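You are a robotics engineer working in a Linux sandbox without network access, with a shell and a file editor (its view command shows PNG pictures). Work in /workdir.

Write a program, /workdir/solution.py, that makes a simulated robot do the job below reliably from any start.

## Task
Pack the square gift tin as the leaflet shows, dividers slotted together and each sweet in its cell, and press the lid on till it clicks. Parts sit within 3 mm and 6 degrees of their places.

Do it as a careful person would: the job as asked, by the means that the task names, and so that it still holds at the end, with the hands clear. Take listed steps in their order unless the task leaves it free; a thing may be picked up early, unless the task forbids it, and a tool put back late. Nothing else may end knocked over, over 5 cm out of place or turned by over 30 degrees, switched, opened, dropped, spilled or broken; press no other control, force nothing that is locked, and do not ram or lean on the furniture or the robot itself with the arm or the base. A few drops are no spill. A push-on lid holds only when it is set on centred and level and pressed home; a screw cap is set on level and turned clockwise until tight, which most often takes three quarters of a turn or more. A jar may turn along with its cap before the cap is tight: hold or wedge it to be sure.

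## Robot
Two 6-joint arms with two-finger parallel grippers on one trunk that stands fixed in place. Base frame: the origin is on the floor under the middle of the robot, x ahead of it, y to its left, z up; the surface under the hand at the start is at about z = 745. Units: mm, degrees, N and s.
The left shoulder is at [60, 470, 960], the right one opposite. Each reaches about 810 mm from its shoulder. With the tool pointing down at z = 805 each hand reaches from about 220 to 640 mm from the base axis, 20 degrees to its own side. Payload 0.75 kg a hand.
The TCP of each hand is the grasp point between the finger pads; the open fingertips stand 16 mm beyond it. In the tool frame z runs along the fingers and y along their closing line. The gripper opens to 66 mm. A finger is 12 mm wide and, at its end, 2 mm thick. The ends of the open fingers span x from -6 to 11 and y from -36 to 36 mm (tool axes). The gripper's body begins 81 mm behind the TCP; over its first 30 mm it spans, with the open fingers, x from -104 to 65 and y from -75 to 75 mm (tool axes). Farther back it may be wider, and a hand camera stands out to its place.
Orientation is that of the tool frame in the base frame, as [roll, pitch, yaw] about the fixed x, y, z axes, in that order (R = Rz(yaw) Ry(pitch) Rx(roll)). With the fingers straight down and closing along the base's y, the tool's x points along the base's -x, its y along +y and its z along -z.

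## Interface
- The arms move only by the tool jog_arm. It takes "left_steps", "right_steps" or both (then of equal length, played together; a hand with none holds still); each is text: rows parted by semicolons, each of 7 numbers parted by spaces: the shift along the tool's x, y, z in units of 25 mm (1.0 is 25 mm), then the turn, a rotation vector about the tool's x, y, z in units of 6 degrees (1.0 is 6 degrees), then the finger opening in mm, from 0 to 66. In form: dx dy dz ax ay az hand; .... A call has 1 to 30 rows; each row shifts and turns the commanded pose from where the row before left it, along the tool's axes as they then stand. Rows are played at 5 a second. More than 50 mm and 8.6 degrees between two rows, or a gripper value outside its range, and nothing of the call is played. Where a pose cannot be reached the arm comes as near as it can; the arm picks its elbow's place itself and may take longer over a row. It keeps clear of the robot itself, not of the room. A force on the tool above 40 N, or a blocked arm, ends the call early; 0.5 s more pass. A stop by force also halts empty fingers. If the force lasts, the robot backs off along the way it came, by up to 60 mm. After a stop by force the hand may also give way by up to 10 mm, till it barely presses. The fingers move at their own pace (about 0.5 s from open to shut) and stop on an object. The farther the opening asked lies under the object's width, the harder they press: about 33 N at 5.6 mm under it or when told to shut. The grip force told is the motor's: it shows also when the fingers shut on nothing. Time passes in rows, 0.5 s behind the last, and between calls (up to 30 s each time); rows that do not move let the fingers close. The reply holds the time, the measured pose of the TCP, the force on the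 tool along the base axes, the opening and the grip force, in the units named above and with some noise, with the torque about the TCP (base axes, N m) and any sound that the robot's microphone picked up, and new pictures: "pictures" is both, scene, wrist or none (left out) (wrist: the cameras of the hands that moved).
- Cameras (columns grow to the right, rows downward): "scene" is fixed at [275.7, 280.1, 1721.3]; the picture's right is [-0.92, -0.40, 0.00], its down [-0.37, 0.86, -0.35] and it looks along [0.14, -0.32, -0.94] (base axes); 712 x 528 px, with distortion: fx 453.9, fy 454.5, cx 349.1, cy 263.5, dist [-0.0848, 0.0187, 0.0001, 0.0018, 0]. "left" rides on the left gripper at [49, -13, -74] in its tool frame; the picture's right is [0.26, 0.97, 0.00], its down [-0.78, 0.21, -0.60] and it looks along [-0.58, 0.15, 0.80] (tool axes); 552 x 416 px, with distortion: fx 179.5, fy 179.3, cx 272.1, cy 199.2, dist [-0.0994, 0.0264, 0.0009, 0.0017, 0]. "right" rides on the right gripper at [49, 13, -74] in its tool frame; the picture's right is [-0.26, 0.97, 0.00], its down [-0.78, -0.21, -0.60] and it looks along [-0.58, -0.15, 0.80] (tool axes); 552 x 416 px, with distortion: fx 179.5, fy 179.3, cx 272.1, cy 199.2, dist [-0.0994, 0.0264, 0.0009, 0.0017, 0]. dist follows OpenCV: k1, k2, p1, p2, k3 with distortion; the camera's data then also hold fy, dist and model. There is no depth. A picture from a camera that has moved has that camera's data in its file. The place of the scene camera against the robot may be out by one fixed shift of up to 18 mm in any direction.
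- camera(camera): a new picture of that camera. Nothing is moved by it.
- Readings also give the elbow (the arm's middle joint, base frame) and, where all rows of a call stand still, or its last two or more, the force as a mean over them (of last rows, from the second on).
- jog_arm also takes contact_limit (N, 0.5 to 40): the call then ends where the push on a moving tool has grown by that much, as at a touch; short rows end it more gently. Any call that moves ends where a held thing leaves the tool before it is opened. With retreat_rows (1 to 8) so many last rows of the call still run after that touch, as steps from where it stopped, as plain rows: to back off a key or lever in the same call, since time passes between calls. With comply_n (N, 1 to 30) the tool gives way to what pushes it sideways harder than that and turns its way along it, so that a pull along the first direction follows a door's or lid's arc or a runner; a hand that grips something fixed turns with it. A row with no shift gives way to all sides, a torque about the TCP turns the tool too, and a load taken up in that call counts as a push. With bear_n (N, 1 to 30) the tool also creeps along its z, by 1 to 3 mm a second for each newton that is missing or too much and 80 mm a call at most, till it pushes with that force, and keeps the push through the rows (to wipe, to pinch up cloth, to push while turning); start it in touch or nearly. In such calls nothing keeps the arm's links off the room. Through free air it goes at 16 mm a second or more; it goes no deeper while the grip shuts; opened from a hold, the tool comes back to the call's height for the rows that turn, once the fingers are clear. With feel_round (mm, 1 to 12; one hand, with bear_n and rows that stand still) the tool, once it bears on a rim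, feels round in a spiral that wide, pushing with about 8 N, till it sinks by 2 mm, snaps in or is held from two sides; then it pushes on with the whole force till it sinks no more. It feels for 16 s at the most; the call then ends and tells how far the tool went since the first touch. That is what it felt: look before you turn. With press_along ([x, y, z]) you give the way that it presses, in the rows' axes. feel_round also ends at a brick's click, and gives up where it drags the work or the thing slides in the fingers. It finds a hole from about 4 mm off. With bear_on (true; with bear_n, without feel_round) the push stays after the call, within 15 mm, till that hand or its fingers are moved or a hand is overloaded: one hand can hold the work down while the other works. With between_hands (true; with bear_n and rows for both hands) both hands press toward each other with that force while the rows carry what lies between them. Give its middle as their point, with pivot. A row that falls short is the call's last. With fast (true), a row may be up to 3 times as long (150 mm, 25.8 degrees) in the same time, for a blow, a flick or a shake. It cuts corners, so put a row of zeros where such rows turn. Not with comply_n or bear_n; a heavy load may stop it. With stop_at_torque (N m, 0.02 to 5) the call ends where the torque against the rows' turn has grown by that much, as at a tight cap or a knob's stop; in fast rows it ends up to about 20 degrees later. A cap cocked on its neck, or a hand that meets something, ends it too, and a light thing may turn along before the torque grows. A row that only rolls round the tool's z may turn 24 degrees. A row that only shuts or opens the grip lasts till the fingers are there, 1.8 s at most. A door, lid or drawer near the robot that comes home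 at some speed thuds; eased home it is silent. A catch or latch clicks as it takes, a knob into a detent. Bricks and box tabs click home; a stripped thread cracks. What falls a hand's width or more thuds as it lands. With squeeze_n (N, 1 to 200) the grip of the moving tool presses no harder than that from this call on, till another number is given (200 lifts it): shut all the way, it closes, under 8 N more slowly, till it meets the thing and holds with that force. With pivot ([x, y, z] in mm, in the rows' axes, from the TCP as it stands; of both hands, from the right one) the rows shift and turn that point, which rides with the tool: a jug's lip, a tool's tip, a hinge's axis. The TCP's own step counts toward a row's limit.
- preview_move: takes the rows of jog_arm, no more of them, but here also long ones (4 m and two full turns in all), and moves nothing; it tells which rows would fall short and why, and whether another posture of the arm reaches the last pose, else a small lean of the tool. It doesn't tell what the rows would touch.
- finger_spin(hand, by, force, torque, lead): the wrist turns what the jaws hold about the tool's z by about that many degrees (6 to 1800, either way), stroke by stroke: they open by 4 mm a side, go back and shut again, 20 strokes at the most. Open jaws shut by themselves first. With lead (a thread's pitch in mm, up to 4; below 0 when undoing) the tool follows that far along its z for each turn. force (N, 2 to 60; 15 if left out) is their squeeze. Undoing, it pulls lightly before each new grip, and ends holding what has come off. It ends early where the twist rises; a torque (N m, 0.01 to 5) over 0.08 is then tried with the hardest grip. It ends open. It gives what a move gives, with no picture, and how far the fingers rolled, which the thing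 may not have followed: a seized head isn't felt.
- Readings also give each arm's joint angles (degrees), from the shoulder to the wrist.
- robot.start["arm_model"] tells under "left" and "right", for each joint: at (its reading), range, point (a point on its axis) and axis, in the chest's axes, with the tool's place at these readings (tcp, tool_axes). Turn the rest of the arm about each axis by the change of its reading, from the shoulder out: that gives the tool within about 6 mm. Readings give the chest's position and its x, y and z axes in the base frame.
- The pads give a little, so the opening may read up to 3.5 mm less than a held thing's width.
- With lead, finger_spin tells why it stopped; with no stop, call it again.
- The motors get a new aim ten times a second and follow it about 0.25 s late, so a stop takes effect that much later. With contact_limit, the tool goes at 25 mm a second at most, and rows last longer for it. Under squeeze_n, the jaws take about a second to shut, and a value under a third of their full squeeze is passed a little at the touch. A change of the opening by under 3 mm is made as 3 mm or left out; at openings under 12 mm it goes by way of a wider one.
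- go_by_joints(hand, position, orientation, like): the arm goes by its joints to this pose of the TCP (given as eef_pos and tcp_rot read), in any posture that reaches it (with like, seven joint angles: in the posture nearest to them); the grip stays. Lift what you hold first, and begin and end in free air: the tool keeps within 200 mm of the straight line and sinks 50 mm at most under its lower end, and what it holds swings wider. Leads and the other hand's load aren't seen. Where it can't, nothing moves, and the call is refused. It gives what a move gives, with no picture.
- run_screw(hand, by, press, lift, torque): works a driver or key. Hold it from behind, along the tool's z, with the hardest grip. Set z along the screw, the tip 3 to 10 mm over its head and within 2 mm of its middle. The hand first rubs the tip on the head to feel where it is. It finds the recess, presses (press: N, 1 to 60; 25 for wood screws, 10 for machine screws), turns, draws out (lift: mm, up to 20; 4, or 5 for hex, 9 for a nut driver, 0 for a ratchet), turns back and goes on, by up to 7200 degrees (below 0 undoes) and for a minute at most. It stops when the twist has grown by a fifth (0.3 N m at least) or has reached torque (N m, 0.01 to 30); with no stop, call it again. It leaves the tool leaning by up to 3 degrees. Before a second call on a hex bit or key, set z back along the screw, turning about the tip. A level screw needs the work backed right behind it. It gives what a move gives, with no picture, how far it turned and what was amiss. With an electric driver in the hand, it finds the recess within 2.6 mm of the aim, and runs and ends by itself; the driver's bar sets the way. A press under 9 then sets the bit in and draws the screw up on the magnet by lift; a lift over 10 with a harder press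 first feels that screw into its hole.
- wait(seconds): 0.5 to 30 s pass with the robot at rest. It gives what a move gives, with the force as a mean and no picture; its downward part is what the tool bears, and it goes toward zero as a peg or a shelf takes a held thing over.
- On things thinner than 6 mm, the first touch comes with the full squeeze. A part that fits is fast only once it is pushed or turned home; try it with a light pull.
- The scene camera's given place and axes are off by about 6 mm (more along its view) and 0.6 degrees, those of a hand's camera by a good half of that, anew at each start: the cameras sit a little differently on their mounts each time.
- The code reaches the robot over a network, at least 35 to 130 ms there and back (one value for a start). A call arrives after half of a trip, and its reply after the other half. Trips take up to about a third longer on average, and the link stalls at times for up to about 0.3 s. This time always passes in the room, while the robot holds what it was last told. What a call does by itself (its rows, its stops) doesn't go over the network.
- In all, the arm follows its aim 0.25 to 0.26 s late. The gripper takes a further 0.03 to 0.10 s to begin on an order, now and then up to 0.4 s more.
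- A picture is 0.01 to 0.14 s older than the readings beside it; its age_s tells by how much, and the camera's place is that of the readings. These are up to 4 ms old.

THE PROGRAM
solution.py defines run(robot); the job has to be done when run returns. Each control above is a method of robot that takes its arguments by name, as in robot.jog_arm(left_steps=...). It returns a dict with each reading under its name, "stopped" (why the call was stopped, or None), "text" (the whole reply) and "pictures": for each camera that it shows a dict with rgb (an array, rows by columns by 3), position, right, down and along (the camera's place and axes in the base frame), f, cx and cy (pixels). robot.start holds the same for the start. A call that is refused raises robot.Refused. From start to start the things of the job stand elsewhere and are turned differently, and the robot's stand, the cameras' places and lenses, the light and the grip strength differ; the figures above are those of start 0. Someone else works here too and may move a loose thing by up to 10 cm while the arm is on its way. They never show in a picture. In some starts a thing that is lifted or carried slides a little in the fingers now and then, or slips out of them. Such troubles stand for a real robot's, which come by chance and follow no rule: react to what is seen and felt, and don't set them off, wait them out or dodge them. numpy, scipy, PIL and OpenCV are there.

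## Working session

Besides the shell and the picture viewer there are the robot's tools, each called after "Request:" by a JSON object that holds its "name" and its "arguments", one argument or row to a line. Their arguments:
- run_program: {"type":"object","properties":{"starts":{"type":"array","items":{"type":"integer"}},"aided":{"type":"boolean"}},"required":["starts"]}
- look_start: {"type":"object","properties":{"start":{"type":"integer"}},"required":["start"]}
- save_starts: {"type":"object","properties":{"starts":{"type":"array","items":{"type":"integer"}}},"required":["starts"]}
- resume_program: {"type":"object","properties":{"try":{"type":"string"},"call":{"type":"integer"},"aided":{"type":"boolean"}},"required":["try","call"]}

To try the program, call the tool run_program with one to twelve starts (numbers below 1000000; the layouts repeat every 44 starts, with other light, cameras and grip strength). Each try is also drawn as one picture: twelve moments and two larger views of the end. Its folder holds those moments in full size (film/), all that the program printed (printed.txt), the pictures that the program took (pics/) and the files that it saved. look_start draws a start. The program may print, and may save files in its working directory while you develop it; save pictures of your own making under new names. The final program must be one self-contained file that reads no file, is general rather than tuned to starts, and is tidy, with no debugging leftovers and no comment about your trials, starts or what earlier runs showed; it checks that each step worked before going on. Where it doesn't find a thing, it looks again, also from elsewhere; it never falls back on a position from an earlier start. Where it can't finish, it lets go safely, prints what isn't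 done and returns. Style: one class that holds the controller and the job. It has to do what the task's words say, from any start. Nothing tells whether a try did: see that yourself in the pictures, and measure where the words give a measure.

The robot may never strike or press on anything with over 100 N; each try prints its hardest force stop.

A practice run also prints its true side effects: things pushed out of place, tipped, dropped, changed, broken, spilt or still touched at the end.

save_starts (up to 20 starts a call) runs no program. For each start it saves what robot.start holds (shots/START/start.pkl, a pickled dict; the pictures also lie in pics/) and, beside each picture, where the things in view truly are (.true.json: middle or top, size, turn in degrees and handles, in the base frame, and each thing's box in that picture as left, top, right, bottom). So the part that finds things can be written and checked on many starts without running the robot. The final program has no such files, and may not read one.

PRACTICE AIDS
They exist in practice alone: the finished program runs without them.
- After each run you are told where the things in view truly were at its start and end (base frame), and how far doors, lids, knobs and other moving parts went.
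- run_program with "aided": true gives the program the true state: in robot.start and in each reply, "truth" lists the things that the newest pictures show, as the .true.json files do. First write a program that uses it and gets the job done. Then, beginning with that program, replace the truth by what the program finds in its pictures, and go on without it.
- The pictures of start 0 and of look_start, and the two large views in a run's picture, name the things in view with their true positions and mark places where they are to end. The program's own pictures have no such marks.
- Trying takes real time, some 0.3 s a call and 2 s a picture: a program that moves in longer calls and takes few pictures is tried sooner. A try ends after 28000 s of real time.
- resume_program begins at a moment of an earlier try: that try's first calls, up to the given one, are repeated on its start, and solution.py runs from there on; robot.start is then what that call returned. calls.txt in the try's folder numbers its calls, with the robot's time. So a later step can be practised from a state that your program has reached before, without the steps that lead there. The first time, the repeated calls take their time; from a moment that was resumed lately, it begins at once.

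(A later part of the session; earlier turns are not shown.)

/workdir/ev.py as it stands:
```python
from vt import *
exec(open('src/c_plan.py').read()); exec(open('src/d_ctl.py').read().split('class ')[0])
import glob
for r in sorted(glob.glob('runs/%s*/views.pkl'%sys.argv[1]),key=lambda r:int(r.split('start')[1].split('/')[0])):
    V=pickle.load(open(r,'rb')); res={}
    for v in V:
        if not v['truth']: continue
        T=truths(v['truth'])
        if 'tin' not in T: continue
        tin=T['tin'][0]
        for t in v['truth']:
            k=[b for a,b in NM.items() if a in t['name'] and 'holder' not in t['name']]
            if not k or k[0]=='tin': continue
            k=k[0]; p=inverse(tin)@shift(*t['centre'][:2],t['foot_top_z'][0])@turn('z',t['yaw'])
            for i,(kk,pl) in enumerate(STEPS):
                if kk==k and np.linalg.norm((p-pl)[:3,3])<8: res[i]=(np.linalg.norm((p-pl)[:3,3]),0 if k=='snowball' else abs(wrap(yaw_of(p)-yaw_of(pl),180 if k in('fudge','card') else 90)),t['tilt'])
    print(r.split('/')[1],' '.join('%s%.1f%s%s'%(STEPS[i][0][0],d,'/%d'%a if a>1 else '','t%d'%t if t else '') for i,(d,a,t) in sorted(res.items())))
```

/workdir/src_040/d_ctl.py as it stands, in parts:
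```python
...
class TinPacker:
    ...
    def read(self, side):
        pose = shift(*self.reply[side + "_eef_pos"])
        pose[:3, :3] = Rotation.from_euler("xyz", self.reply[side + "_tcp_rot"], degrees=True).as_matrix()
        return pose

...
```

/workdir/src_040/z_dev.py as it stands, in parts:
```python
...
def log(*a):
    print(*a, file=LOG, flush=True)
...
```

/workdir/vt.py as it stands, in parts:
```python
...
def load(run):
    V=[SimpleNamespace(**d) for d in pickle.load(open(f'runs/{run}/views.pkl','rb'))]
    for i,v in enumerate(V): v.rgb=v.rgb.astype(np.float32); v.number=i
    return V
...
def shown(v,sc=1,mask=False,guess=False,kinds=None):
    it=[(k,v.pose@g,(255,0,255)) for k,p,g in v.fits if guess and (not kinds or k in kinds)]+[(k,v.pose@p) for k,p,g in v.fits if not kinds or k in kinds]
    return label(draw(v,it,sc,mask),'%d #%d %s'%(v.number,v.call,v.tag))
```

Request:
{"name": "run_program", "arguments": {
  "starts": [0,128,120,97,122,44,191,194,195,196,202,211],
  "aided": true
}}

```text
start 0: the program ran to its end; ended at 1283 s after 707 calls; force stops 0; side effects: none; picture: runs/041_start0/film.png
truly, at the start (base frame, mm): square gift tin middle [523.0, 1.0, 772.0], turned -34.0 degrees; card divider middle [297.0, 256.0, 767.0], turned -70.0 degrees; card divider middle [334.0, 270.0, 767.0], turned -70.0 degrees; card divider middle [372.0, 284.0, 767.0], turned -70.0 degrees; card divider middle [410.0, 297.0, 767.0], turned -70.0 degrees; pecan fudge square middle [360.0, -211.0, 762.0], turned -101.0 degrees; pecan fudge square middle [417.0, -307.0, 762.0], turned -94.0 degrees; pecan fudge square middle [488.0, -220.0, 762.0], turned -87.0 degrees; pecan fudge square middle [478.0, -340.0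, 762.0], turned -101.0 degrees; snowball cookie middle [355.0, -271.0, 765.0], turned -94.0 degrees; snowball cookie middle [422.0, -244.0, 765.0], turned -87.0 degrees; snowball cookie middle [483.0, -280.0, 765.0], turned -101.0 degrees; snowball cookie middle [544.0, -317.0, 765.0], turned -94.0 degrees; blondie square middle [351.0, -330.0, 758.0], turned -87.0 degrees; blondie square middle [549.0, -253.0, 758.0], turned -101.0 degrees; square tin lid middle [565.0, 267.0, 767.0], turned -93.0 degrees
truly, at the end (base frame, mm): square gift tin middle [344.0, 5.0, 772.0], turned -1.0 degrees; square tin lid middle [344.0, 5.0, 808.0], turned -91.0 degrees; green gumdrop middle [362.0, 556.0, 770.0], turned -90.0 degrees; lollipop middle [482.0, 562.0, 781.0], turned -90.0 degrees; red gumdrop middle [422.0, 556.0, 770.0], turned -90.0 degrees; yellow gumdrop middle [392.0, 604.0, 770.0], turned -90.0 degrees; divider holder middle [352.0, 277.0, 753.0], turned -70.0 degrees; lollipop middle [547.0, 562.0, 781.0], turned -90.0 degrees; oblong serving dish middle [451.0, -278.0, 750.0], turned -94.0 degrees; candy board middle [462.0, 580.0, 754.0], turned -90.0 degrees; peppermint stick middle [514.0, 605.0, 768.0], turned -90.0 degrees; green tree cookie middle [402.0, 700.0, 788.0], turned -90.0 degrees; green tree cookie middle [452.0, 700.0, 788.0], turned -90.0 degrees; white tree cookie middle [502.0, 700.0, 796.0], turned -90.0 degrees; short slotted holder middle [477.0, 700.0, 753.0], turned -90.0 degrees; white tree cookie middle [552.0, 700.0, 796.0], turned -90.0 degrees
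mode end
The tin is packed and its lid has clicked.
calls 707 sim 1283 real 1130

start 128: the program ran to its end; ended at 1390 s after 731 calls; force stops 0; side effects: none; picture: runs/041_start128/film.png
truly, at the start (base frame, mm): square gift tin middle [488.0, -90.0, 772.0], turned -174.0 degrees; card divider middle [412.0, 195.0, 767.0], turned -93.0 degrees; card divider middle [452.0, 192.0, 767.0], turned -93.0 degrees; card divider middle [492.0, 190.0, 767.0], turned -93.0 degrees; card divider middle [532.0, 188.0, 767.0], turned -93.0 degrees; pecan fudge square middle [487.0, -264.0, 762.0], turned -99.0 degrees; pecan fudge square middle [549.0, -357.0, 762.0], turned -92.0 degrees; pecan fudge square middle [615.0, -267.0, 762.0], turned -85.0 degrees; pecan fudge square middle [612.0, -387.0, 762.0], turned -99.0 degrees; snowball cookie middle [486.0, -324.0, 765.0], turned -92.0 degrees; snowball cookie middle [550.0, -293.0, 765.0], turned -85.0 degrees; snowball cookie middle [614.0, -327.0, 765.0], turned -99.0 degrees; snowball cookie middle [677.0, -361.0, 765.0], turned -92.0 degrees; blondie square middle [484.0, -384.0, 758.0], turned -85.0 degrees; blondie square middle [678.0, -297.0, 758.0], turned -99.0 degrees; square tin lid middle [667.0, 230.0, 767.0], turned -90.0 degrees
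truly, at the end (base frame, mm): square gift tin middle [411.0, -2.0, 772.0], turned 180.0 degrees; square tin lid middle [411.0, -2.0, 808.0], turned -90.0 degrees; green gumdrop middle [462.0, 506.0, 770.0], turned -90.0 degrees; red gumdrop middle [522.0, 506.0, 770.0], turned -90.0 degrees; yellow gumdrop middle [492.0, 554.0, 770.0], turned -90.0 degrees; lollipop middle [582.0, 512.0, 781.0], turned -90.0 degrees; candy board middle [562.0, 530.0, 754.0], turned -90.0 degrees; green tree cookie middle [502.0, 650.0, 788.0], turned -90.0 degrees; oblong serving dish middle [582.0, -326.0, 750.0], turned -92.0 degrees; lollipop middle [647.0, 512.0, 781.0], turned -90.0 degrees; divider holder middle [471.0, 191.0, 753.0], turned -93.0 degrees; green tree cookie middle [552.0, 650.0, 788.0], turned -90.0 degrees; peppermint stick middle [614.0, 555.0, 768.0], turned -90.0 degrees; white tree cookie middle [602.0, 650.0, 796.0], turned -90.0 degrees; short slotted holder middle [577.0, 650.0, 753.0], turned -90.0 degrees; white tree cookie middle [652.0, 650.0, 796.0], turned -90.0 degrees
mode end
#133 Trying again: the card is not where it was.
The tin is packed and its lid has clicked.
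calls 731 sim 1390 real 1204

start 120: the program ran to its end; ended at 1252 s after 697 calls; force stops 0; side effects: none; picture: runs/041_start120/film.png
truly, at the start (base frame, mm): square gift tin middle [545.0, -46.0, 772.0], turned 175.0 degrees; card divider middle [280.0, 141.0, 767.0], turned -94.0 degrees; card divider middle [320.0, 138.0, 767.0], turned -94.0 degrees; card divider middle [360.0, 135.0, 767.0], turned -94.0 degrees; card divider middle [400.0, 132.0, 767.0], turned -94.0 degrees; pecan fudge square middle [351.0, -253.0, 762.0], turned -102.0 degrees; pecan fudge square middle [406.0, -350.0, 762.0], turned -95.0 degrees; pecan fudge square middle [478.0, -264.0, 762.0], turned -88.0 degrees; pecan fudge square middle [467.0, -384.0, 762.0], turned -102.0 degrees; snowball cookie middle [345.0, -313.0, 765.0], turned -95.0 degrees; snowball cookie middle [412.0, -287.0, 765.0], turned -88.0 degrees; snowball cookie middle [473.0, -324.0, 765.0], turned -102.0 degrees; snowball cookie middle [534.0, -362.0, 765.0], turned -95.0 degrees; blondie square middle [340.0, -372.0, 758.0], turned -88.0 degrees; blondie square middle [539.0, -298.0, 758.0], turned -102.0 degrees; square tin lid middle [543.0, 292.0, 767.0], turned 93.0 degrees
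truly, at the end (base frame, mm): square gift tin middle [314.0, -49.0, 772.0], turned -180.0 degrees; square tin lid middle [314.0, -49.0, 808.0], turned 90.0 degrees; green gumdrop middle [362.0, 506.0, 770.0], turned -90.0 degrees; lollipop middle [482.0, 512.0, 781.0], turned -90.0 degrees; red gumdrop middle [422.0, 506.0, 770.0], turned -90.0 degrees; yellow gumdrop middle [392.0, 554.0, 770.0], turned -90.0 degrees; oblong serving dish middle [441.0, -321.0, 750.0], turned -95.0 degrees; lollipop middle [547.0, 512.0, 781.0], turned -90.0 degrees; candy board middle [462.0, 530.0, 754.0], turned -90.0 degrees; peppermint stick middle [514.0, 555.0, 768.0], turned -90.0 degrees; green tree cookie middle [402.0, 650.0, 788.0], turned -90.0 degrees; green tree cookie middle [452.0, 650.0, 788.0], turned -90.0 degrees; white tree cookie middle [502.0, 650.0, 796.0], turned -90.0 degrees; short slotted holder middle [477.0, 650.0, 753.0], turned -90.0 degrees; white tree cookie middle [552.0, 650.0, 796.0], turned -90.0 degrees; divider holder middle [340.0, 136.0, 753.0], turned -94.0 degrees
mode None
The tin is packed and its lid has clicked.
calls 697 sim 1252 real 1090

start 97: the program ran to its end; ended at 1313 s after 745 calls; force stops 0; side effects: none; picture: runs/041_start97/film.png
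truly, at the start (base frame, mm): square gift tin middle [427.0, -123.0, 772.0], turned -91.0 degrees; card divider middle [288.0, 194.0, 767.0], turned -87.0 degrees; card divider middle [327.0, 196.0, 767.0], turned -87.0 degrees; card divider middle [367.0, 198.0, 767.0], turned -87.0 degrees; card divider middle [407.0, 200.0, 767.0], turned -87.0 degrees; pecan fudge square middle [410.0, -321.0, 762.0], turned -92.0 degrees; pecan fudge square middle [481.0, -407.0, 762.0], turned -85.0 degrees; pecan fudge square middle [537.0, -310.0, 762.0], turned -78.0 degrees; pecan fudge square middle [548.0, -429.0, 762.0], turned -92.0 degrees; snowball cookie middle [415.0, -381.0, 765.0], turned -85.0 degrees; snowball cookie middle [476.0, -343.0, 765.0], turned -78.0 degrees; snowball cookie middle [542.0, -370.0, 765.0], turned -92.0 degrees; snowball cookie middle [609.0, -396.0, 765.0], turned -85.0 degrees; blondie square middle [420.0, -440.0, 758.0], turned -78.0 degrees; blondie square middle [603.0, -332.0, 758.0], turned -92.0 degrees; square tin lid middle [543.0, 118.0, 767.0], turned -88.0 degrees
truly, at the end (base frame, mm): square gift tin middle [325.0, -9.0, 772.0], turned -90.0 degrees; square tin lid middle [325.0, -9.0, 808.0], turned -90.0 degrees; green gumdrop middle [362.0, 456.0, 770.0], turned -90.0 degrees; lollipop middle [482.0, 462.0, 781.0], turned -90.0 degrees; red gumdrop middle [422.0, 456.0, 770.0], turned -90.0 degrees; yellow gumdrop middle [392.0, 504.0, 770.0], turned -90.0 degrees; lollipop middle [547.0, 462.0, 781.0], turned -90.0 degrees; candy board middle [462.0, 480.0, 754.0], turned -90.0 degrees; green tree cookie middle [402.0, 600.0, 788.0], turned -90.0 degrees; peppermint stick middle [514.0, 505.0, 768.0],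 turned -90.0 degrees; green tree cookie middle [452.0, 600.0, 788.0], turned -90.0 degrees; oblong serving dish middle [511.0, -372.0, 750.0], turned -85.0 degrees; white tree cookie middle [502.0, 600.0, 796.0], turned -90.0 degrees; short slotted holder middle [477.0, 600.0, 753.0], turned -90.0 degrees; white tree cookie middle [552.0, 600.0, 796.0], turned -90.0 degrees; divider holder middle [345.0, 198.0, 753.0], turned -86.0 degrees
mode end
The tin is packed and its lid has clicked.
calls 745 sim 1313 real 1143

start 122: the program ran to its end; ended at 1356 s after 760 calls; force stops 0; side effects: none; picture: runs/041_start122/film.png
truly, at the start (base frame, mm): square gift tin middle [464.0, -58.0, 772.0], turned -72.0 degrees; card divider middle [382.0, 205.0, 767.0], turned -95.0 degrees; card divider middle [422.0, 201.0, 767.0], turned -95.0 degrees; card divider middle [462.0, 198.0, 767.0], turned -95.0 degrees; card divider middle [502.0, 195.0, 767.0], turned -95.0 degrees; pecan fudge square middle [410.0, -290.0, 762.0], turned -86.0 degrees; pecan fudge square middle [490.0, -368.0, 762.0], turned -79.0 degrees; pecan fudge square middle [535.0, -265.0, 762.0], turned -72.0 degrees; pecan fudge square middle [559.0, -383.0, 762.0], turned -86.0 degrees; snowball cookie middle [421.0, -349.0, 765.0], turned -79.0 degrees; snowball cookie middle [478.0, -305.0, 765.0], turned -72.0 degrees; snowball cookie middle [547.0, -324.0, 765.0], turned -86.0 degrees; snowball cookie middle [616.0, -343.0, 765.0], turned -79.0 degrees; blondie square middle [433.0, -408.0, 758.0], turned -72.0 degrees; blondie square middle [603.0, -280.0, 758.0], turned -86.0 degrees; square tin lid middle [710.0, 326.0, 767.0], turned -147.0 degrees
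truly, at the end (base frame, mm): square gift tin middle [409.0, 0.0, 772.0], turned -91.0 degrees; square tin lid middle [409.0, 0.0, 808.0], turned 179.0 degrees; green gumdrop middle [462.0, 506.0, 770.0], turned -90.0 degrees; red gumdrop middle [522.0, 506.0, 770.0], turned -90.0 degrees; yellow gumdrop middle [492.0, 554.0, 770.0], turned -90.0 degrees; lollipop middle [582.0, 512.0, 781.0], turned -90.0 degrees; oblong serving dish middle [516.0, -330.0, 750.0], turned -79.0 degrees; candy board middle [562.0, 530.0, 754.0], turned -90.0 degrees; divider holder middle [440.0, 200.0, 753.0], turned -95.0 degrees; green tree cookie middle [502.0, 650.0, 788.0], turned -90.0 degrees; lollipop middle [647.0, 512.0, 781.0], turned -90.0 degrees; peppermint stick middle [614.0, 555.0, 768.0], turned -90.0 degrees; green tree cookie middle [552.0, 650.0, 788.0], turned -90.0 degrees; white tree cookie middle [602.0, 650.0, 796.0], turned -90.0 degrees; short slotted holder middle [577.0, 650.0, 753.0], turned -90.0 degrees; white tree cookie middle [652.0, 650.0, 796.0], turned -90.0 degrees
mode end
The tin is packed and its lid has clicked.
calls 760 sim 1356 real 1221

start 44: the program ran to its end; ended at 1282 s after 705 calls; force stops 0; side effects: none; picture: runs/041_start44/film.png
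truly, at the start (base frame, mm): square gift tin middle [523.0, 2.0, 772.0], turned -34.0 degrees; card divider middle [297.0, 256.0, 767.0], turned -70.0 degrees; card divider middle [334.0, 270.0, 767.0], turned -70.0 degrees; card divider middle [372.0, 284.0, 767.0], turned -70.0 degrees; card divider middle [410.0, 298.0, 767.0], turned -70.0 degrees; pecan fudge square middle [360.0, -211.0, 762.0], turned -101.0 degrees; pecan fudge square middle [417.0, -307.0, 762.0], turned -94.0 degrees; pecan fudge square middle [488.0, -220.0, 762.0], turned -87.0 degrees; pecan fudge square middle [479.0, -340.0, 762.0], turned -101.0 degrees; snowball cookie middle [355.0, -270.0, 765.0], turned -94.0 degrees; snowball cookie middle [422.0, -243.0, 765.0], turned -87.0 degrees; snowball cookie middle [483.0, -280.0, 765.0], turned -101.0 degrees; snowball cookie middle [544.0, -317.0, 765.0], turned -94.0 degrees; blondie square middle [351.0, -330.0, 758.0], turned -87.0 degrees; blondie square middle [549.0, -253.0, 758.0], turned -101.0 degrees; square tin lid middle [564.0, 267.0, 767.0], turned -93.0 degrees
truly, at the end (base frame, mm): square gift tin middle [350.0, 5.0, 772.0], turned -1.0 degrees; square tin lid middle [350.0, 5.0, 808.0], turned -91.0 degrees; green gumdrop middle [362.0, 556.0, 770.0], turned -90.0 degrees; lollipop middle [482.0, 562.0, 781.0], turned -90.0 degrees; red gumdrop middle [422.0, 556.0, 770.0], turned -90.0 degrees; yellow gumdrop middle [392.0, 604.0, 770.0], turned -90.0 degrees; divider holder middle [352.0, 277.0, 753.0], turned -70.0 degrees; lollipop middle [547.0, 562.0, 781.0], turned -90.0 degrees; oblong serving dish middle [451.0, -278.0, 750.0], turned -94.0 degrees; candy board middle [462.0, 580.0, 754.0],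 turned -90.0 degrees; peppermint stick middle [514.0, 605.0, 768.0], turned -90.0 degrees; green tree cookie middle [402.0, 700.0, 788.0], turned -90.0 degrees; green tree cookie middle [452.0, 700.0, 788.0], turned -90.0 degrees; white tree cookie middle [502.0, 700.0, 796.0], turned -90.0 degrees; short slotted holder middle [477.0, 700.0, 753.0], turned -90.0 degrees; white tree cookie middle [552.0, 700.0, 796.0], turned -90.0 degrees
mode end
The tin is packed and its lid has clicked.
calls 705 sim 1282 real 1126

start 191: the program ran to its end; ended at 0 s after 2 calls; force stops 0; side effects: none; picture: runs/041_start191/film.png
truly, at the start (base frame, mm): 
truly, at the end (base frame, mm): 
Traceback (most recent call last):
  File "solution.py", line 1811, in run
    try: main(job)
         ~~~~^^^^^
  File "solution.py", line 1821, in main
    tin = [t["centre"] for t in job.robot.start["truth"] if "gift" in t["name"]][0]
          ~~~~~~~~~~~~~~~~~~~~~~~~~~~~~~~~~~~~~~~~~~~~~~~~~~~~~~~~~~~~~~~~~~~~~~^^^
IndexError: list index out of range
calls 2 sim 0 real 2

start 194: the program ran to its end; ended at 0 s after 2 calls; force stops 0; side effects: none; picture: runs/041_start194/film.png
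truly, at the start (base frame, mm): 
truly, at the end (base frame, mm): 
Traceback (most recent call last):
  File "solution.py", line 1811, in run
    try: main(job)
         ~~~~^^^^^
  File "solution.py", line 1821, in main
    tin = [t["centre"] for t in job.robot.start["truth"] if "gift" in t["name"]][0]
          ~~~~~~~~~~~~~~~~~~~~~~~~~~~~~~~~~~~~~~~~~~~~~~~~~~~~~~~~~~~~~~~~~~~~~~^^^
IndexError: list index out of range
calls 2 sim 0 real 2

start 195: the program ran to its end; ended at 0 s after 2 calls; force stops 0; side effects: none; picture: runs/041_start195/film.png
truly, at the start (base frame, mm): 
truly, at the end (base frame, mm): 
Traceback (most recent call last):
  File "solution.py", line 1811, in run
    try: main(job)
         ~~~~^^^^^
  File "solution.py", line 1821, in main
    tin = [t["centre"] for t in job.robot.start["truth"] if "gift" in t["name"]][0]
          ~~~~~~~~~~~~~~~~~~~~~~~~~~~~~~~~~~~~~~~~~~~~~~~~~~~~~~~~~~~~~~~~~~~~~~^^^
IndexError: list index out of range
calls 2 sim 0 real 4

start 196: the program ran to its end; ended at 0 s after 2 calls; force stops 0; side effects: none; picture: runs/041_start196/film.png
truly, at the start (base frame, mm): 
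truly, at the end (base frame, mm): 
Traceback (most recent call last):
  File "solution.py", line 1811, in run
    try: main(job)
         ~~~~^^^^^
  File "solution.py", line 1821, in main
    tin = [t["centre"] for t in job.robot.start["truth"] if "gift" in t["name"]][0]
          ~~~~~~~~~~~~~~~~~~~~~~~~~~~~~~~~~~~~~~~~~~~~~~~~~~~~~~~~~~~~~~~~~~~~~~^^^
IndexError: list index out of range
calls 2 sim 0 real 3

start 202: the program ran to its end; ended at 0 s after 2 calls; force stops 0; side effects: none; picture: runs/041_start202/film.png
truly, at the start (base frame, mm): 
truly, at the end (base frame, mm): 
Traceback (most recent call last):
  File "solution.py", line 1811, in run
    try: main(job)
         ~~~~^^^^^
  File "solution.py", line 1821, in main
    tin = [t["centre"] for t in job.robot.start["truth"] if "gift" in t["name"]][0]
          ~~~~~~~~~~~~~~~~~~~~~~~~~~~~~~~~~~~~~~~~~~~~~~~~~~~~~~~~~~~~~~~~~~~~~~^^^
IndexError: list index out of range
calls 2 sim 0 real 3

start 211: the program ran to its end; ended at 0 s after 2 calls; force stops 0; side effects: none; picture: runs/041_start211/film.png
truly, at the start (base frame, mm): 
truly, at the end (base frame, mm): 
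Traceback (most recent call last):
  File "solution.py", line 1811, in run
    try: main(job)
         ~~~~^^^^^
  File "solution.py", line 1821, in main
    tin = [t["centre"] for t in job.robot.start["truth"] if "gift" in t["name"]][0]
          ~~~~~~~~~~~~~~~~~~~~~~~~~~~~~~~~~~~~~~~~~~~~~~~~~~~~~~~~~~~~~~~~~~~~~~^^^
IndexError: list index out of range
calls 2 sim 0 real 2
```

```bash
cd /workdir; python ev.py 041 2>&1 | tail -30; grep -n -B14 -A8 "TROUBLE" runs/041_start128/log.txt | cut -c1-220
```

```text
041_start0 c0.5 c0.5 c0.5t179 c0.5t179 b1.0 b1.0 f1.4 f0.1 f1.4 f1.0 s1.5 s1.4 s1.0 s0.0 l1.5
041_start44 c0.5 c0.5 c0.5/2t179 c1.1t177 b0.0 b1.0 f1.1 f0.1 f1.0/2 f0.1 s0.0 s1.0 s1.0 s0.0 l1.1t1
041_start97 c1.0 c1.0 c1.4t180 c1.0t180 b1.0 b1.4 f2.2 f1.0 f1.0/2 f0.0 s1.4 s1.4 s1.0 s1.0 l1.5
041_start120 c1.4 c1.0 c0.0t179 c1.0t180 b0.0 b1.0 f1.0 f0.0 f0.0 f1.0 s1.0 s1.4 s0.0 s0.0 l1.5
041_start122 c0.5 c0.5 c0.5t179 c0.5t179 b1.0 b1.0 f1.0 f0.1 f0.1 f2.0 s1.0 s0.0 s1.0 s1.4 l1.8
041_start128 c0.5 c1.5 c1.1/2t177 c0.5t180 b1.0 b1.0 f0.1 f2.3/3 f1.4 f2.3 s0.0 s1.4 s1.0 s1.4 l1.5
041_start191 
041_start194 
041_start195 
041_start196 
041_start202 
041_start211 
181-      #120 fingers l (48,) {} 48.1 0.0
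182-      #121 move l [416.7 241.2 845. ] miss [ 0.4  0.8 -0.7] trim [-0.15 -0.15  0.14  0.02 -0.02 -0.05] F [1.5, -0.6, 0.1] gap 48.1
183-      #122 move l [537.9 235.5 845. ] miss [0.1 0.1 0. ] trim [-0.15 -0.13  0.11  0.01  0.01 -0.07] F [0.2, -0.4, -0.4] gap 48.1
184-      #123 move l [537.9 235.5 835.9] miss [-0.  -0.2 -0.7] trim [-0.15 -0.16  0.14  0.01 -0.01 -0.06] F [-2.7, 1.9, -1.0] gap 48.1
185-    fit card [37] at [535.8 185.6 752.8] 86.8 d [-1.9 -0.3 -0.1 -0.1 -0.  -0.3] n 77 0.97
186-      #124 fingers l (48,) {} 48.1 0.1
187-      #125 move l [537.9 235.3 845. ] miss [ 0.2 -0.  -0.6] trim [-0.15 -0.16  0.13  0.01  0.01 -0.06] F [-3.0, 1.6, -0.9] gap 48.1
188-      #127 move l [562.9 667.5 845. ] miss [-0.6  0.2 -1.9] trim [-0.15 -0.18  0.13  0.    0.01 -0.06] F [-0.8, 0.1, -1.7] gap 48.1
189-      #128 move l [562.9 667.5 836.1] miss [ 0.5 -0.6 -0.6] trim [-0.15 -0.19  0.13  0.03  0.02 -0.05] F [1.5, 0.4, -0.6] gap 48.1
190-    fit card [38] at [555.1 716.5 753.1] 88.9 d [ 0.  12.6  0.   0.   0.   4.6] n 21 0.27
191-      #130 move l [549.5 668.2 850.4] miss [ 0.3 -1.5 -0.6] trim [-0.13 -0.19  0.12  0.04  0.03 -0.05] F [-0.2, 1.7, -1.8] gap 48.1
192-    fit card [39] at [554.9 720.5 753.1] 88.8 d [ 4.  13.1  0.  -0.   0.   4.5] n 28 0.35
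193-      #132 move l [577.4 665.5 850.5] miss [ 0.2 -1.6 -0.1] trim [-0.11 -0.2   0.14  0.03 -0.   -0.05] F [-5.3, -2.0, -1.7] gap 48.1
194-    fit card [40] at [556.5 716.1 753.1] 83.1 d [-0.3 11.1  0.  -0.   0.  -1.3] n 9 0.11
195:TROUBLE the card is not where it was
196-      #135 fingers r (4.0,) {} 4.1 0.3
197-SNAP 135 ('card', array([ 0., 30.,  4.])) t 363
198-      #136 fingers l (0,) {} 0.0 25.5
199-      #137 move l [414.1 292.9 984.8] miss [ 0.2 -1.5  0. ] trim [-0.1  -0.2   0.14  0.05  0.02 -0.05] F [0.2, 0.4, -0.8] gap 0.0
200-    fit card [41] at [455.3 191.  752.3] 87.3 d [ 0.7  0.3 -0.7 -0.1 -0.1  0.3] n 72 0.90
201-    fit card [41] at [511.6 641.5 753.2] 76.5 d [ 7.9 -1.5  0.2  0.  -0.   1.5] n 19 0.24
202-    fit card [41] at [415.5 193.1 752.7] 87.2 d [-3.2  0.9 -0.3 -0.1 -0.1  0.2] n 73 0.91
203-    fit card [41] at [564.3 643.  753.4] 71.5 d [10.5 -3.1  0.4  0.1 -0.   2.5] n 22 0.28
```

```bash
cd /workdir && grep -n "fit card\|fit lid\|stock" runs/041_start128/log.txt | head -60 | cut -c1-260; python - <<'E'
import json
for t in json.load(open('/workdir/shots/40/pics/000_scene.true.json'))['things']:
    if any(k in t['name'] for k in('tree','lolli','holder','leaf','stick','board')): print(t['name'],t['centre'],t.get('size'),t.get('foot_top_z'))
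E
echo; grep -h "stock.*card" runs/0[34]*/log.txt | python -c "
import sys,ast
for l in sys.stdin:
    T=[t for t in ast.literal_eval(l.strip()[6:]) if t[0]=='card']
    import math
    far=max(min(math.dist(a[1],b[1]) for b in T if b is not a) for a in T) if len(T)>1 else 0
    if far>48 or len(T)<4 or min(t[3] for t in T)<0.45: print(round(far),T)
"
```

```text
93:  stock [('blondie', [487.0, -386.0], 4, 1.0), ('blondie', [682.0, -300.0], -8, 0.79), ('fudge', [491.0, -266.0], 80, 0.96), ('fudge', [553.0, -360.0], 89, 0.83), ('fudge', [615.0, -389.0], 168, 0.8), ('fudge', [618.0, -270.0], 7, 0.71)]
97:    fit card [18] at [455.  191.1 752.3] 87.5 d [-1.6  0.4 -0.7 -0.1 -0.1  0.5] n 73 0.91
98:    fit card [18] at [415.3 193.3 752.7] 87.4 d [ 0.7 -0.2 -0.3 -0.1 -0.1  0.4] n 73 0.91
99:    fit card [18] at [511.6 643.8 753.2] 76.1 d [ 7.8 -1.7  0.2  0.  -0.   1.1] n 21 0.27
100:    fit card [18] at [564.8 644.9 753.4] 71.9 d [11.7 -3.3  0.4  0.1 -0.   2.9] n 22 0.28
102:    fit card [19] at [563.3 670.9 753. ] 84.0 d [ 0.  -2.8  0.   0.  -0.  -0. ] n 24 0.42
103:    fit card [19] at [567.6 715.3 753.1] 84.4 d [ 4.6  0.3  0.1 -0.   0.   0.4] n 28 0.76
104:    fit card [19] at [535.5 187.6 752.9] 87.1 d [ 0.9  1.  -0.1 -0.2 -0.   0.1] n 76 0.95
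105:    fit card [19] at [495.7 184.7 753.1] 87.2 d [-3.5  0.1  0.1 -0.1 -0.   0.2] n 65 0.81
106:    fit lid [19] at [671.5 228.8 744.2] -0.1 d [ 4.5  1.6 -0.8  0.1  0.2 -0.1] n 275 0.97
107:  stock [('lid', [671.0, 229.0], 0, 0.78), ('card', [455.0, 191.0], 88, 0.72), ('card', [415.0, 193.0], 87, 0.56), ('card', [536.0, 188.0], 87, 0.5), ('card', [568.0, 715.0], 84, 0.42)]
175:    fit card [35] at [455.6 189.7 752.2] 86.7 d [-1.4 -0.7 -0.1 -0.1 -0.  -0.8] n 72 0.91
180:    fit card [36] at [415.3 191.9 752.6] 86.8 d [-1.4 -0.1 -0.  -0.1 -0.  -0.6] n 72 0.91
185:    fit card [37] at [535.8 185.6 752.8] 86.8 d [-1.9 -0.3 -0.1 -0.1 -0.  -0.3] n 77 0.97
190:    fit card [38] at [555.1 716.5 753.1] 88.9 d [ 0.  12.6  0.   0.   0.   4.6] n 21 0.27
192:    fit card [39] at [554.9 720.5 753.1] 88.8 d [ 4.  13.1  0.  -0.   0.   4.5] n 28 0.35
194:    fit card [40] at [556.5 716.1 753.1] 83.1 d [-0.3 11.1  0.  -0.   0.  -1.3] n 9 0.11
200:    fit card [41] at [455.3 191.  752.3] 87.3 d [ 0.7  0.3 -0.7 -0.1 -0.1  0.3] n 72 0.90
201:    fit card [41] at [511.6 641.5 753.2] 76.5 d [ 7.9 -1.5  0.2  0.  -0.   1.5] n 19 0.24
202:    fit card [41] at [415.5 193.1 752.7] 87.2 d [-3.2  0.9 -0.3 -0.1 -0.1  0.2] n 73 0.91
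203:    fit card [41] at [564.3 643.  753.4] 71.5 d [10.5 -3.1  0.4  0.1 -0.   2.5] n 22 0.28
205:    fit card [42] at [561.7 671.1 753. ] 84.8 d [ 0.  -2.6  0.   0.   0.   0.8] n 27 0.47
206:    fit card [42] at [565.2 717.1 753.1] 85.5 d [6.2 0.7 0.1 0.  0.  0.7] n 30 0.77
207:    fit card [42] at [495.3 181.1 753.1] 87.4 d [-5.7  0.5  0.1 -0.1  0.   0.4] n 67 0.84
208:    fit card [42] at [495.4 181.9 753.2] 87.4 d [-6.2 -0.1  0.1 -0.1  0.  -0. ] n 66 0.84
209:    fit card [42] at [535.4 186.7 752.9] 87.3 d [-0.1  1.2 -0.1 -0.1 -0.   0.3] n 76 0.96
210:  stock [('card', [455.0, 191.0], 87, 0.69), ('card', [415.0, 193.0], 87, 0.53), ('card', [535.0, 187.0], 87, 0.49), ('card', [495.0, 181.0], 87, 0.45)]
214:    fit card [43] at [455.9 189.8 752.2] 86.8 d [-1.2 -0.6 -0.1 -0.1 -0.  -0.6] n 68 0.86
219:    fit card [44] at [415.6 192.1 752.7] 86.6 d [-1.1 -0.2 -0.  -0.1 -0.  -0.6] n 73 0.92
224:    fit card [45] at [535.4 185.6 752.9] 86.8 d [-1.1 -0.1 -0.  -0.1 -0.  -0.5] n 77 0.97
229:    fit card [46] at [495.5 187.6 753.1] 86.6 d [ 6.4  0.1 -0.  -0.1 -0.  -0.8] n 72 0.91
235:    fit card [47] at [415.9 191.6 752.6] 86.7 d [-0.5 -0.3 -0.  -0.1 -0.   0.1] n 71 0.90
247:    fit card [48, 49] at [428.3  11.6 828.8] -0.7 d [-0.2 -0.1 -0.1  0.  -0.   0.1] n 101 0.81
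255:    fit card [51, 52] at [418.8  13.9 800.2] -0.5 d [-0.2  0.1 -0.1  0.   0.5  0.2] n 99 0.82
261:    fit card [53, 54] at [416.   13.8 787.8] -0.2 d [-0.1  0.2 -0.   0.  -0.4  0. ] n 102 0.84
268:    fit card [55, 56] at [416.1  13.3 781.9] 0.1 d [-0.   0.  -1.5 -0.  -0.  -0.1] n 98 0.79
275:    fit card [57, 58] at [415.6  14.1 766.5] 0.1 d [ 0.2 -0.   1.7  0.   0.2  0.1] n 80 0.68
282:    fit card [59, 60] at [416.   13.6 748.1] 0.4 d [-0.   0.1 -0.5  0.   0.5  0. ] n 78 0.65
295:    fit card [61] at [455.8 189.2 752.2] 86.6 d [-0.6  0.  -0.1 -0.1 -0.  -0.2] n 70 0.90
307:    fit card [62, 63] at [422.3 -49.2 831.5] 0.1 d [-0.1  0.2  1.6  0.  -0.2  0.1] n 70 0.68
315:    fit card [65, 66] at [414.3 -44.7 798. ] 0.3 d [ 0.   0.1 -1.9  0.   0.7  0.1] n 71 0.74
321:    fit card [67, 68] at [411.5 -46.  789.3] -0.3 d [-0.   0.1 -0.2  0.  -0.1  0.1] n 81 0.79
330:    fit card [69, 70] at [411.4 -46.7 786.3] -0.8 d [ 0.1  0.1  1.7  0.  -0.3  0.1] n 82 0.81
337:    fit card [71, 72] at [411.5 -45.5 764.9] -0.6 d [ 0.1 -0.   0.2  0.  -0.   0.1] n 60 0.76
344:    fit card [73, 74] at [412.2 -47.1 747.8] -0.9 d [-0.1  0.  -2.1  0.   1.2  0. ] n 37 0.61
357:    fit card [75] at [535.6 185.6 752.8] 86.9 d [ 0.  -0.1 -0.1 -0.1 -0.   0.1] n 77 0.99
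369:    fit card [76, 77] at [442.  -24.8 828.6] -91.0 d [ 0.7  0.3 -0.1  0.  -0.2  0.1] n 88 0.85
377:    fit card [79, 80] at [441.7 -15.  797.8] -91.2 d [-0.9 -0.2 -0.6  0.   0.5  0. ] n 82 0.85
383:    fit card [81, 82] at [441.5 -10.7 787.5] -91.0 d [-0.4 -0.2  0.3  0.  -0.2 -0.2] n 71 0.79
390:    fit card [83, 84] at [443.6 -10.6 784.1] -89.9 d [-0.2 -0.1  0.2  0.  -0.1 -0.1] n 73 0.83
397:    fit card [85, 86] at [443.  -10.  764.7] -89.9 d [-0.1  0.2  0.1  0.   0.  -0. ] n 61 0.80
404:    fit card [87, 88] at [443.3 -10.3 748.9] -89.8 d [-0.1  0.   0.5  0.  -0.3  0.1] n 60 0.92
417:    fit card [89] at [495.2 187.8 753. ] 86.7 d [ 0.2  0.3 -0.  -0.1 -0.   0.1] n 68 0.86
430:    fit card [90, 91] at [381.9 -17.2 829.8] -89.6 d [-0.3  0.2 -0.2  0.  -0.2  0.2] n 99 0.77
438:    fit card [93, 94] at [382.8  -7.8 799. ] -89.7 d [ 0.3  0.1 -0.9  0.   0.5 -0. ] n 69 0.90
444:    fit card [95, 96] at [383.   -4.1 788.8] -89.9 d [ 0.1  0.1  0.3  0.  -0.1 -0. ] n 63 0.76
454:    fit card [97, 98] at [382.2  -3.6 784.1] -90.7 d [ 0.1  0.   1.   0.  -0.7  0.1] n 52 0.88
461:    fit card [99, 100] at [382.5  -2.2 766.6] -90.7 d [-0.2  0.   0.4  0.  -0.2 -0. ] n 47 0.90
468:    fit card [101, 102] at [383.1  -3.2 748. ] -90.6 d [-0.   0.  -1.   0.   0.7  0.1] n 53 0.90
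496:    fit card [103, 104, 105, 106, 107, 108, 109, 110] at [413.1  26.3 747.9] -0.9 d [ 0.2 -0.1 -0.4  0.7  0.4 -0.2] n 397 0.65

41 [('card', [330.0, 267.0], 110, 0.69), ('card', [291.0, 254.0], 110, 0.54), ('card', [405.0, 293.0], 110, 0.41), ('card', [368.0, 279.0], 110, 0.38)]
40 [('card', [384.0, 343.0], 72, 0.8), ('card', [346.0, 355.0], 73, 0.69), ('card', [460.0, 319.0], 72, 0.68), ('card', [422.0, 332.0], 72, 0.44)]
42 [('card', [331.0, 420.0], 62, 0.66), ('card', [401.0, 382.0], 61, 0.66), ('card', [437.0, 363.0], 62, 0.57), ('card', [368.0, 401.0], 62, 0.4)]
40 [('card', [478.0, 320.0], 84, 0.86), ('card', [438.0, 324.0], 84, 0.75), ('card', [398.0, 329.0], 84, 0.48), ('card', [359.0, 332.0], 84, 0.41)]
40 [('card', [434.0, 256.0], 79, 0.86), ('card', [394.0, 262.0], 79, 0.67), ('card', [317.0, 279.0], 78, 0.64), ('card', [356.0, 274.0], 79, 0.44)]
40 [('card', [441.0, 276.0], 92, 0.79), ('card', [401.0, 274.0], 92, 0.58), ('card', [323.0, 270.0], 91, 0.51), ('card', [362.0, 275.0], 91, 0.37)]
41 [('card', [375.0, 352.0], 78, 0.71), ('card', [336.0, 360.0], 78, 0.62), ('card', [415.0, 345.0], 78, 0.46), ('card', [297.0, 367.0], 79, 0.36)]
39 [('card', [336.0, 284.0], 103, 0.58), ('card', [453.0, 310.0], 102, 0.58), ('card', [415.0, 301.0], 102, 0.53), ('card', [374.0, 292.0], 102, 0.38)]
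40 [('card', [467.0, 434.0], 96, 0.86), ('card', [428.0, 428.0], 96, 0.82), ('card', [389.0, 423.0], 97, 0.58), ('card', [349.0, 422.0], 97, 0.37)]
40 [('card', [429.0, 225.0], 83, 0.68), ('card', [312.0, 241.0], 82, 0.57), ('card', [390.0, 230.0], 83, 0.48), ('card', [351.0, 234.0], 82, 0.42)]
40 [('card', [417.0, 235.0], 73, 0.72), ('card', [304.0, 268.0], 72, 0.6), ('card', [379.0, 246.0], 73, 0.43), ('card', [341.0, 255.0], 72, 0.36)]
41 [('card', [427.0, 221.0], 96, 0.74), ('card', [309.0, 210.0], 95, 0.72), ('card', [350.0, 213.0], 95, 0.51), ('card', [388.0, 217.0], 95, 0.39)]
41 [('card', [329.0, 265.0], 109, 0.53), ('card', [364.0, 280.0], 110, 0.52), ('card', [402.0, 293.0], 110, 0.47), ('card', [290.0, 254.0], 110, 0.42)]
41 [('card', [453.0, 203.0], 87, 0.74), ('card', [374.0, 209.0], 87, 0.66), ('card', [413.0, 206.0], 86, 0.47), ('card', [494.0, 198.0], 86, 0.36)]
40 [('card', [467.0, 270.0], 71, 0.82), ('card', [430.0, 284.0], 70, 0.69), ('card', [355.0, 309.0], 71, 0.42), ('card', [392.0, 297.0], 71, 0.35)]
40 [('card', [292.0, 254.0], 110, 0.65), ('card', [405.0, 292.0], 110, 0.57), ('card', [330.0, 266.0], 110, 0.56), ('card', [367.0, 280.0], 110, 0.38)]
41 [('card', [465.0, 320.0], 87, 0.87), ('card', [425.0, 323.0], 87, 0.62), ('card', [506.0, 316.0], 88, 0.47), ('card', [386.0, 321.0], 88, 0.36)]
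40 [('card', [291.0, 254.0], 110, 0.63), ('card', [329.0, 267.0], 110, 0.61), ('card', [405.0, 292.0], 110, 0.53), ('card', [368.0, 279.0], 110, 0.37)]
528 [('card', [455.0, 191.0], 88, 0.72), ('card', [415.0, 193.0], 87, 0.56), ('card', [536.0, 188.0], 87, 0.5), ('card', [568.0, 715.0], 84, 0.42)]
41 [('card', [366.0, 279.0], 110, 0.58), ('card', [331.0, 265.0], 110, 0.5), ('card', [291.0, 255.0], 111, 0.47), ('card', [405.0, 292.0], 110, 0.43)]
```

```bash
cd /workdir && python - <<'E'
import glob,re,ast,math,numpy as np
T=[];F=[]
for f in sorted(glob.glob('/workdir/runs/0[234]*/log.txt')):
    run=f.split('/')[3]
    if run<'026': continue
    L=open(f).read().split('\n'); fits=[]
    for l in L:
        if l.startswith('SNAP'): break
        m=re.match(r'\s+fit card \[(\d+)\] at \[(.*?)\].* n (\d+) ([\d.]+)$',l)
        if m: fits.append((np.array(m[2].split(),float),int(m[3]),float(m[4])))
        if l.startswith('  stock') and 'card' in l:
            S=[t[1] for t in ast.literal_eval(l.strip()[6:]) if t[0]=='card']; c=np.median(S,0)
            for p,n,s in fits:
                if n>=12 and s>0.45: (T if math.dist(p[:2],c)<100 else F).append((run,p[:2].round().tolist(),n,s))
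            break
print(len(T),'true n',np.percentile([t[2] for t in T],[0,1,3,5,10,50])); print([t for t in T if t[2]<48])
print(len(F),'false'); print(sorted(F,key=lambda t:-t[2])[:25])
E
cat > /tmp/c1.py <<'E'
from vt import *
V=load('041_start128')
cv2.imwrite('v/a.png',np.hstack([shown(V[19],1.6,kinds=['card']),shown(V[38],1.6)]))
E
PYTHONPATH=.:$PYTHONPATH python /tmp/c1.py
```

```text
720 true n [20. 25. 29. 32. 38. 69.]
[('026_start57', [403.0, 402.0], 41, 0.52), ('026_start57', [325.0, 407.0], 32, 0.84), ('026_start57', [403.0, 402.0], 39, 0.49), ('026_start57', [318.0, 371.0], 41, 0.54), ('026_start57', [321.0, 404.0], 38, 0.7), ('026_start57', [364.0, 406.0], 44, 0.73), ('026_start66', [368.0, 248.0], 29, 0.91), ('026_start69', [382.0, 254.0], 37, 0.53), ('026_start69', [385.0, 218.0], 42, 0.86), ('026_start73', [391.0, 397.0], 28, 0.57), ('026_start73', [426.0, 430.0], 23, 0.46), ('026_start74', [460.0, 302.0], 32, 0.47), ('026_start74', [466.0, 264.0], 37, 0.86), ('026_start74', [342.0, 281.0], 29, 0.5), ('026_start74', [347.0, 249.0], 39, 0.91), ('026_start74', [346.0, 249.0], 36, 0.9), ('026_start74', [388.0, 248.0], 38, 0.6), ('026_start75', [339.0, 258.0], 46, 0.57), ('026_start75', [395.0, 302.0], 38, 0.49), ('026_start75', [384.0, 264.0], 31, 0.58), ('026_start75', [388.0, 283.0], 33, 0.46), ('026_start75', [376.0, 245.0], 44, 0.86), ('026_start75', [415.0, 234.0], 37, 0.9), ('026_start88', [291.0, 254.0], 42, 0.81), ('026_start88', [360.0, 293.0], 44, 0.64), ('026_start89', [328.0, 199.0], 20, 0.48), ('026_start89', [369.0, 234.0], 26, 0.53), ('026_start89', [368.0, 214.0], 38, 0.97), ('026_start89', [408.0, 212.0], 34, 0.89), ('026_start92', [483.0, 278.0], 35, 0.9), ('026_start92', [484.0, 285.0], 40, 0.98), ('027_start18', [337.0, 286.0], 44, 0.55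), ('027_start18', [375.0, 294.0], 32, 0.94), ('027_start19', [319.0, 338.0], 34, 0.51), ('027_start19', [307.0, 376.0], 32, 0.68), ('027_start26', [358.0, 191.0], 29, 0.91), ('027_start6', [478.0, 318.0], 29, 0.85), ('028_start101', [327.0, 431.0], 22, 0.47), ('028_start101', [324.0, 408.0], 33, 0.94), ('028_start101', [323.0, 406.0], 46, 0.78), ('028_start101', [401.0, 403.0], 28, 0.9), ('028_start102', [377.0, 295.0], 34, 0.74), ('028_start104', [275.0, 246.0], 35, 0.85), ('028_start104', [390.0, 275.0], 46, 0.94), ('028_start93', [285.0, 286.0], 27, 0.47), ('028_start93', [283.0, 310.0], 38, 0.84), ('028_start93', [402.0, 320.0], 42, 0.89), ('028_start94', [477.0, 318.0], 30, 0.97), ('028_start95', [318.0, 276.0], 47, 0.59), ('028_start97', [363.0, 197.0], 46, 0.79), ('028_start97', [324.0, 194.0], 37, 0.95), ('028_start97', [404.0, 200.0], 46, 0.57), ('028_start97', [361.0, 196.0], 34, 0.87), ('028_start97', [285.0, 194.0], 46, 0.68), ('028_start98', [503.0, 316.0], 36, 1.0), ('028_start98', [385.0, 322.0], 45, 0.9), ('029_start105', [411.0, 342.0], 28, 1.0), ('029_start106', [375.0, 293.0], 25, 0.96), ('029_start107', [302.0, 394.0], 31, 0.91), ('029_start109', [463.0, 461.0], 31, 0.54), ('029_start109', [466.0, 431.0], 42, 0.95), ('029_start113', [350.0, 194.0], 27, 0.5), ('029_start113', [348.0, 216.0], 30, 0.75), ('029_start115', [362.0, 282.0], 33, 0.49), ('029_start115', [364.0, 238.0], 39, 0.85), ('029_start116', [411.0, 291.0], 45, 0.62), ('029_start116', [409.0, 320.0], 43, 0.78), ('030_start132', [291.0, 254.0], 38, 0.79), ('030_start134', [423.0, 330.0], 44, 0.9), ('030_start136', [482.0, 278.0], 38, 0.88), ('030_start136', [488.0, 252.0], 29, 0.53), ('030_start136', [482.0, 285.0], 41, 1.0), ('030_start137', [288.0, 265.0], 31, 0.48), ('030_start137', [282.0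, 311.0], 41, 0.91), ('030_start138', [479.0, 326.0], 34, 0.64), ('030_start142', [505.0, 314.0], 36, 0.86), ('031_start144', [478.0, 383.0], 43, 0.98), ('031_start146', [376.0, 290.0], 47, 0.59), ('031_start147', [373.0, 262.0], 45, 0.56), ('031_start148', [275.0, 246.0], 38, 0.81), ('031_start149', [297.0, 367.0], 25, 1.0), ('031_start150', [374.0, 292.0], 26, 0.93), ('031_start151', [306.0, 380.0], 29, 0.66), ('031_start151', [415.0, 424.0], 47, 0.94), ('031_start154', [368.0, 249.0], 45, 0.76), ('035_start117', [394.0, 378.0], 43, 0.98), ('035_start117', [428.0, 417.0], 21, 0.51), ('035_start156', [383.0, 310.0], 43, 0.54), ('035_start156', [385.0, 256.0], 36, 0.52), ('035_start156', [385.0, 296.0], 33, 0.65), ('035_start156', [344.0, 308.0], 32, 0.82), ('035_start158', [360.0, 214.0], 25, 0.51), ('035_start158', [358.0, 191.0], 37, 0.97), ('035_start161', [390.0, 401.0], 31, 0.57), ('035_start161', [428.0, 416.0], 25, 0.52), ('035_start162', [467.0, 265.0], 46, 0.96), ('035_start162', [386.0, 254.0], 38, 0.69), ('035_start162', [347.0, 250.0], 30, 0.97), ('035_start176', [290.0, 254.0], 31, 0.67), ('035_start176', [359.0, 294.0], 45, 0.63), ('035_start176', [402.0, 293.0], 41, 0.82), ('039_start185', [361.0, 249.0], 24, 0.47), ('039_start77', [486.0, 280.0], 35, 0.88), ('039_start81', [509.0, 316.0], 38, 1.0), ('039_start81', [391.0, 317.0], 33, 0.87), ('039_start81', [510.0, 316.0], 47, 0.98), ('039_start84', [453.0, 191.0], 44, 0.88), ('039_start85', [392.0, 360.0], 44, 0.55), ('039_start85', [390.0, 357.0], 42, 1.0), ('040_start0', [301.0, 227.0], 37, 0.5), ('040_start0', [292.0, 254.0], 45, 0.83), ('040_start10', [503.0, 317.0], 36, 1.0), ('040_start121', [485.0, 278.0], 30, 1.0), ('040_start121', [490.0, 262.0], 26, 0.57), ('040_start121', [486.0, 279.0], 36, 1.0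), ('040_start125', [510.0, 344.0], 21, 0.47), ('040_start125', [509.0, 315.0], 31, 1.0), ('041_start0', [301.0, 228.0], 37, 0.51), ('041_start0', [291.0, 254.0], 44, 0.83), ('041_start44', [291.0, 255.0], 33, 0.69), ('041_start97', [324.0, 194.0], 38, 0.97), ('041_start97', [362.0, 196.0], 35, 0.9)]
24 false
[('029_start110', [431.0, 686.0], 37, 0.46), ('039_start84', [567.0, 709.0], 32, 0.91), ('040_start128', [566.0, 706.0], 31, 0.79), ('041_start128', [568.0, 715.0], 28, 0.76), ('039_start84', [564.0, 669.0], 26, 0.49), ('039_start78', [547.0, 700.0], 24, 0.71), ('028_start104', [350.0, 709.0], 22, 0.47), ('039_start78', [510.0, 670.0], 22, 0.48), ('041_start122', [546.0, 702.0], 22, 0.76), ('026_start66', [414.0, 672.0], 21, 0.55), ('029_start110', [412.0, 664.0], 21, 0.48), ('031_start154', [413.0, 669.0], 21, 0.55), ('039_start32', [408.0, 670.0], 21, 0.55), ('040_start120', [407.0, 660.0], 21, 0.48), ('040_start32', [408.0, 666.0], 21, 0.49), ('041_start120', [407.0, 656.0], 21, 0.46), ('039_start120', [407.0, 670.0], 20, 0.56), ('039_start76', [407.0, 663.0], 20, 0.53), ('026_start89', [407.0, 673.0], 19, 0.54), ('029_start111', [408.0, 668.0], 19, 0.56), ('030_start133', [407.0, 660.0], 19, 0.5), ('040_start122', [545.0, 697.0], 19, 0.61), ('040_start76', [407.0, 665.0], 19, 0.51), ('027_start26', [403.0, 668.0], 18, 0.55)]
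```

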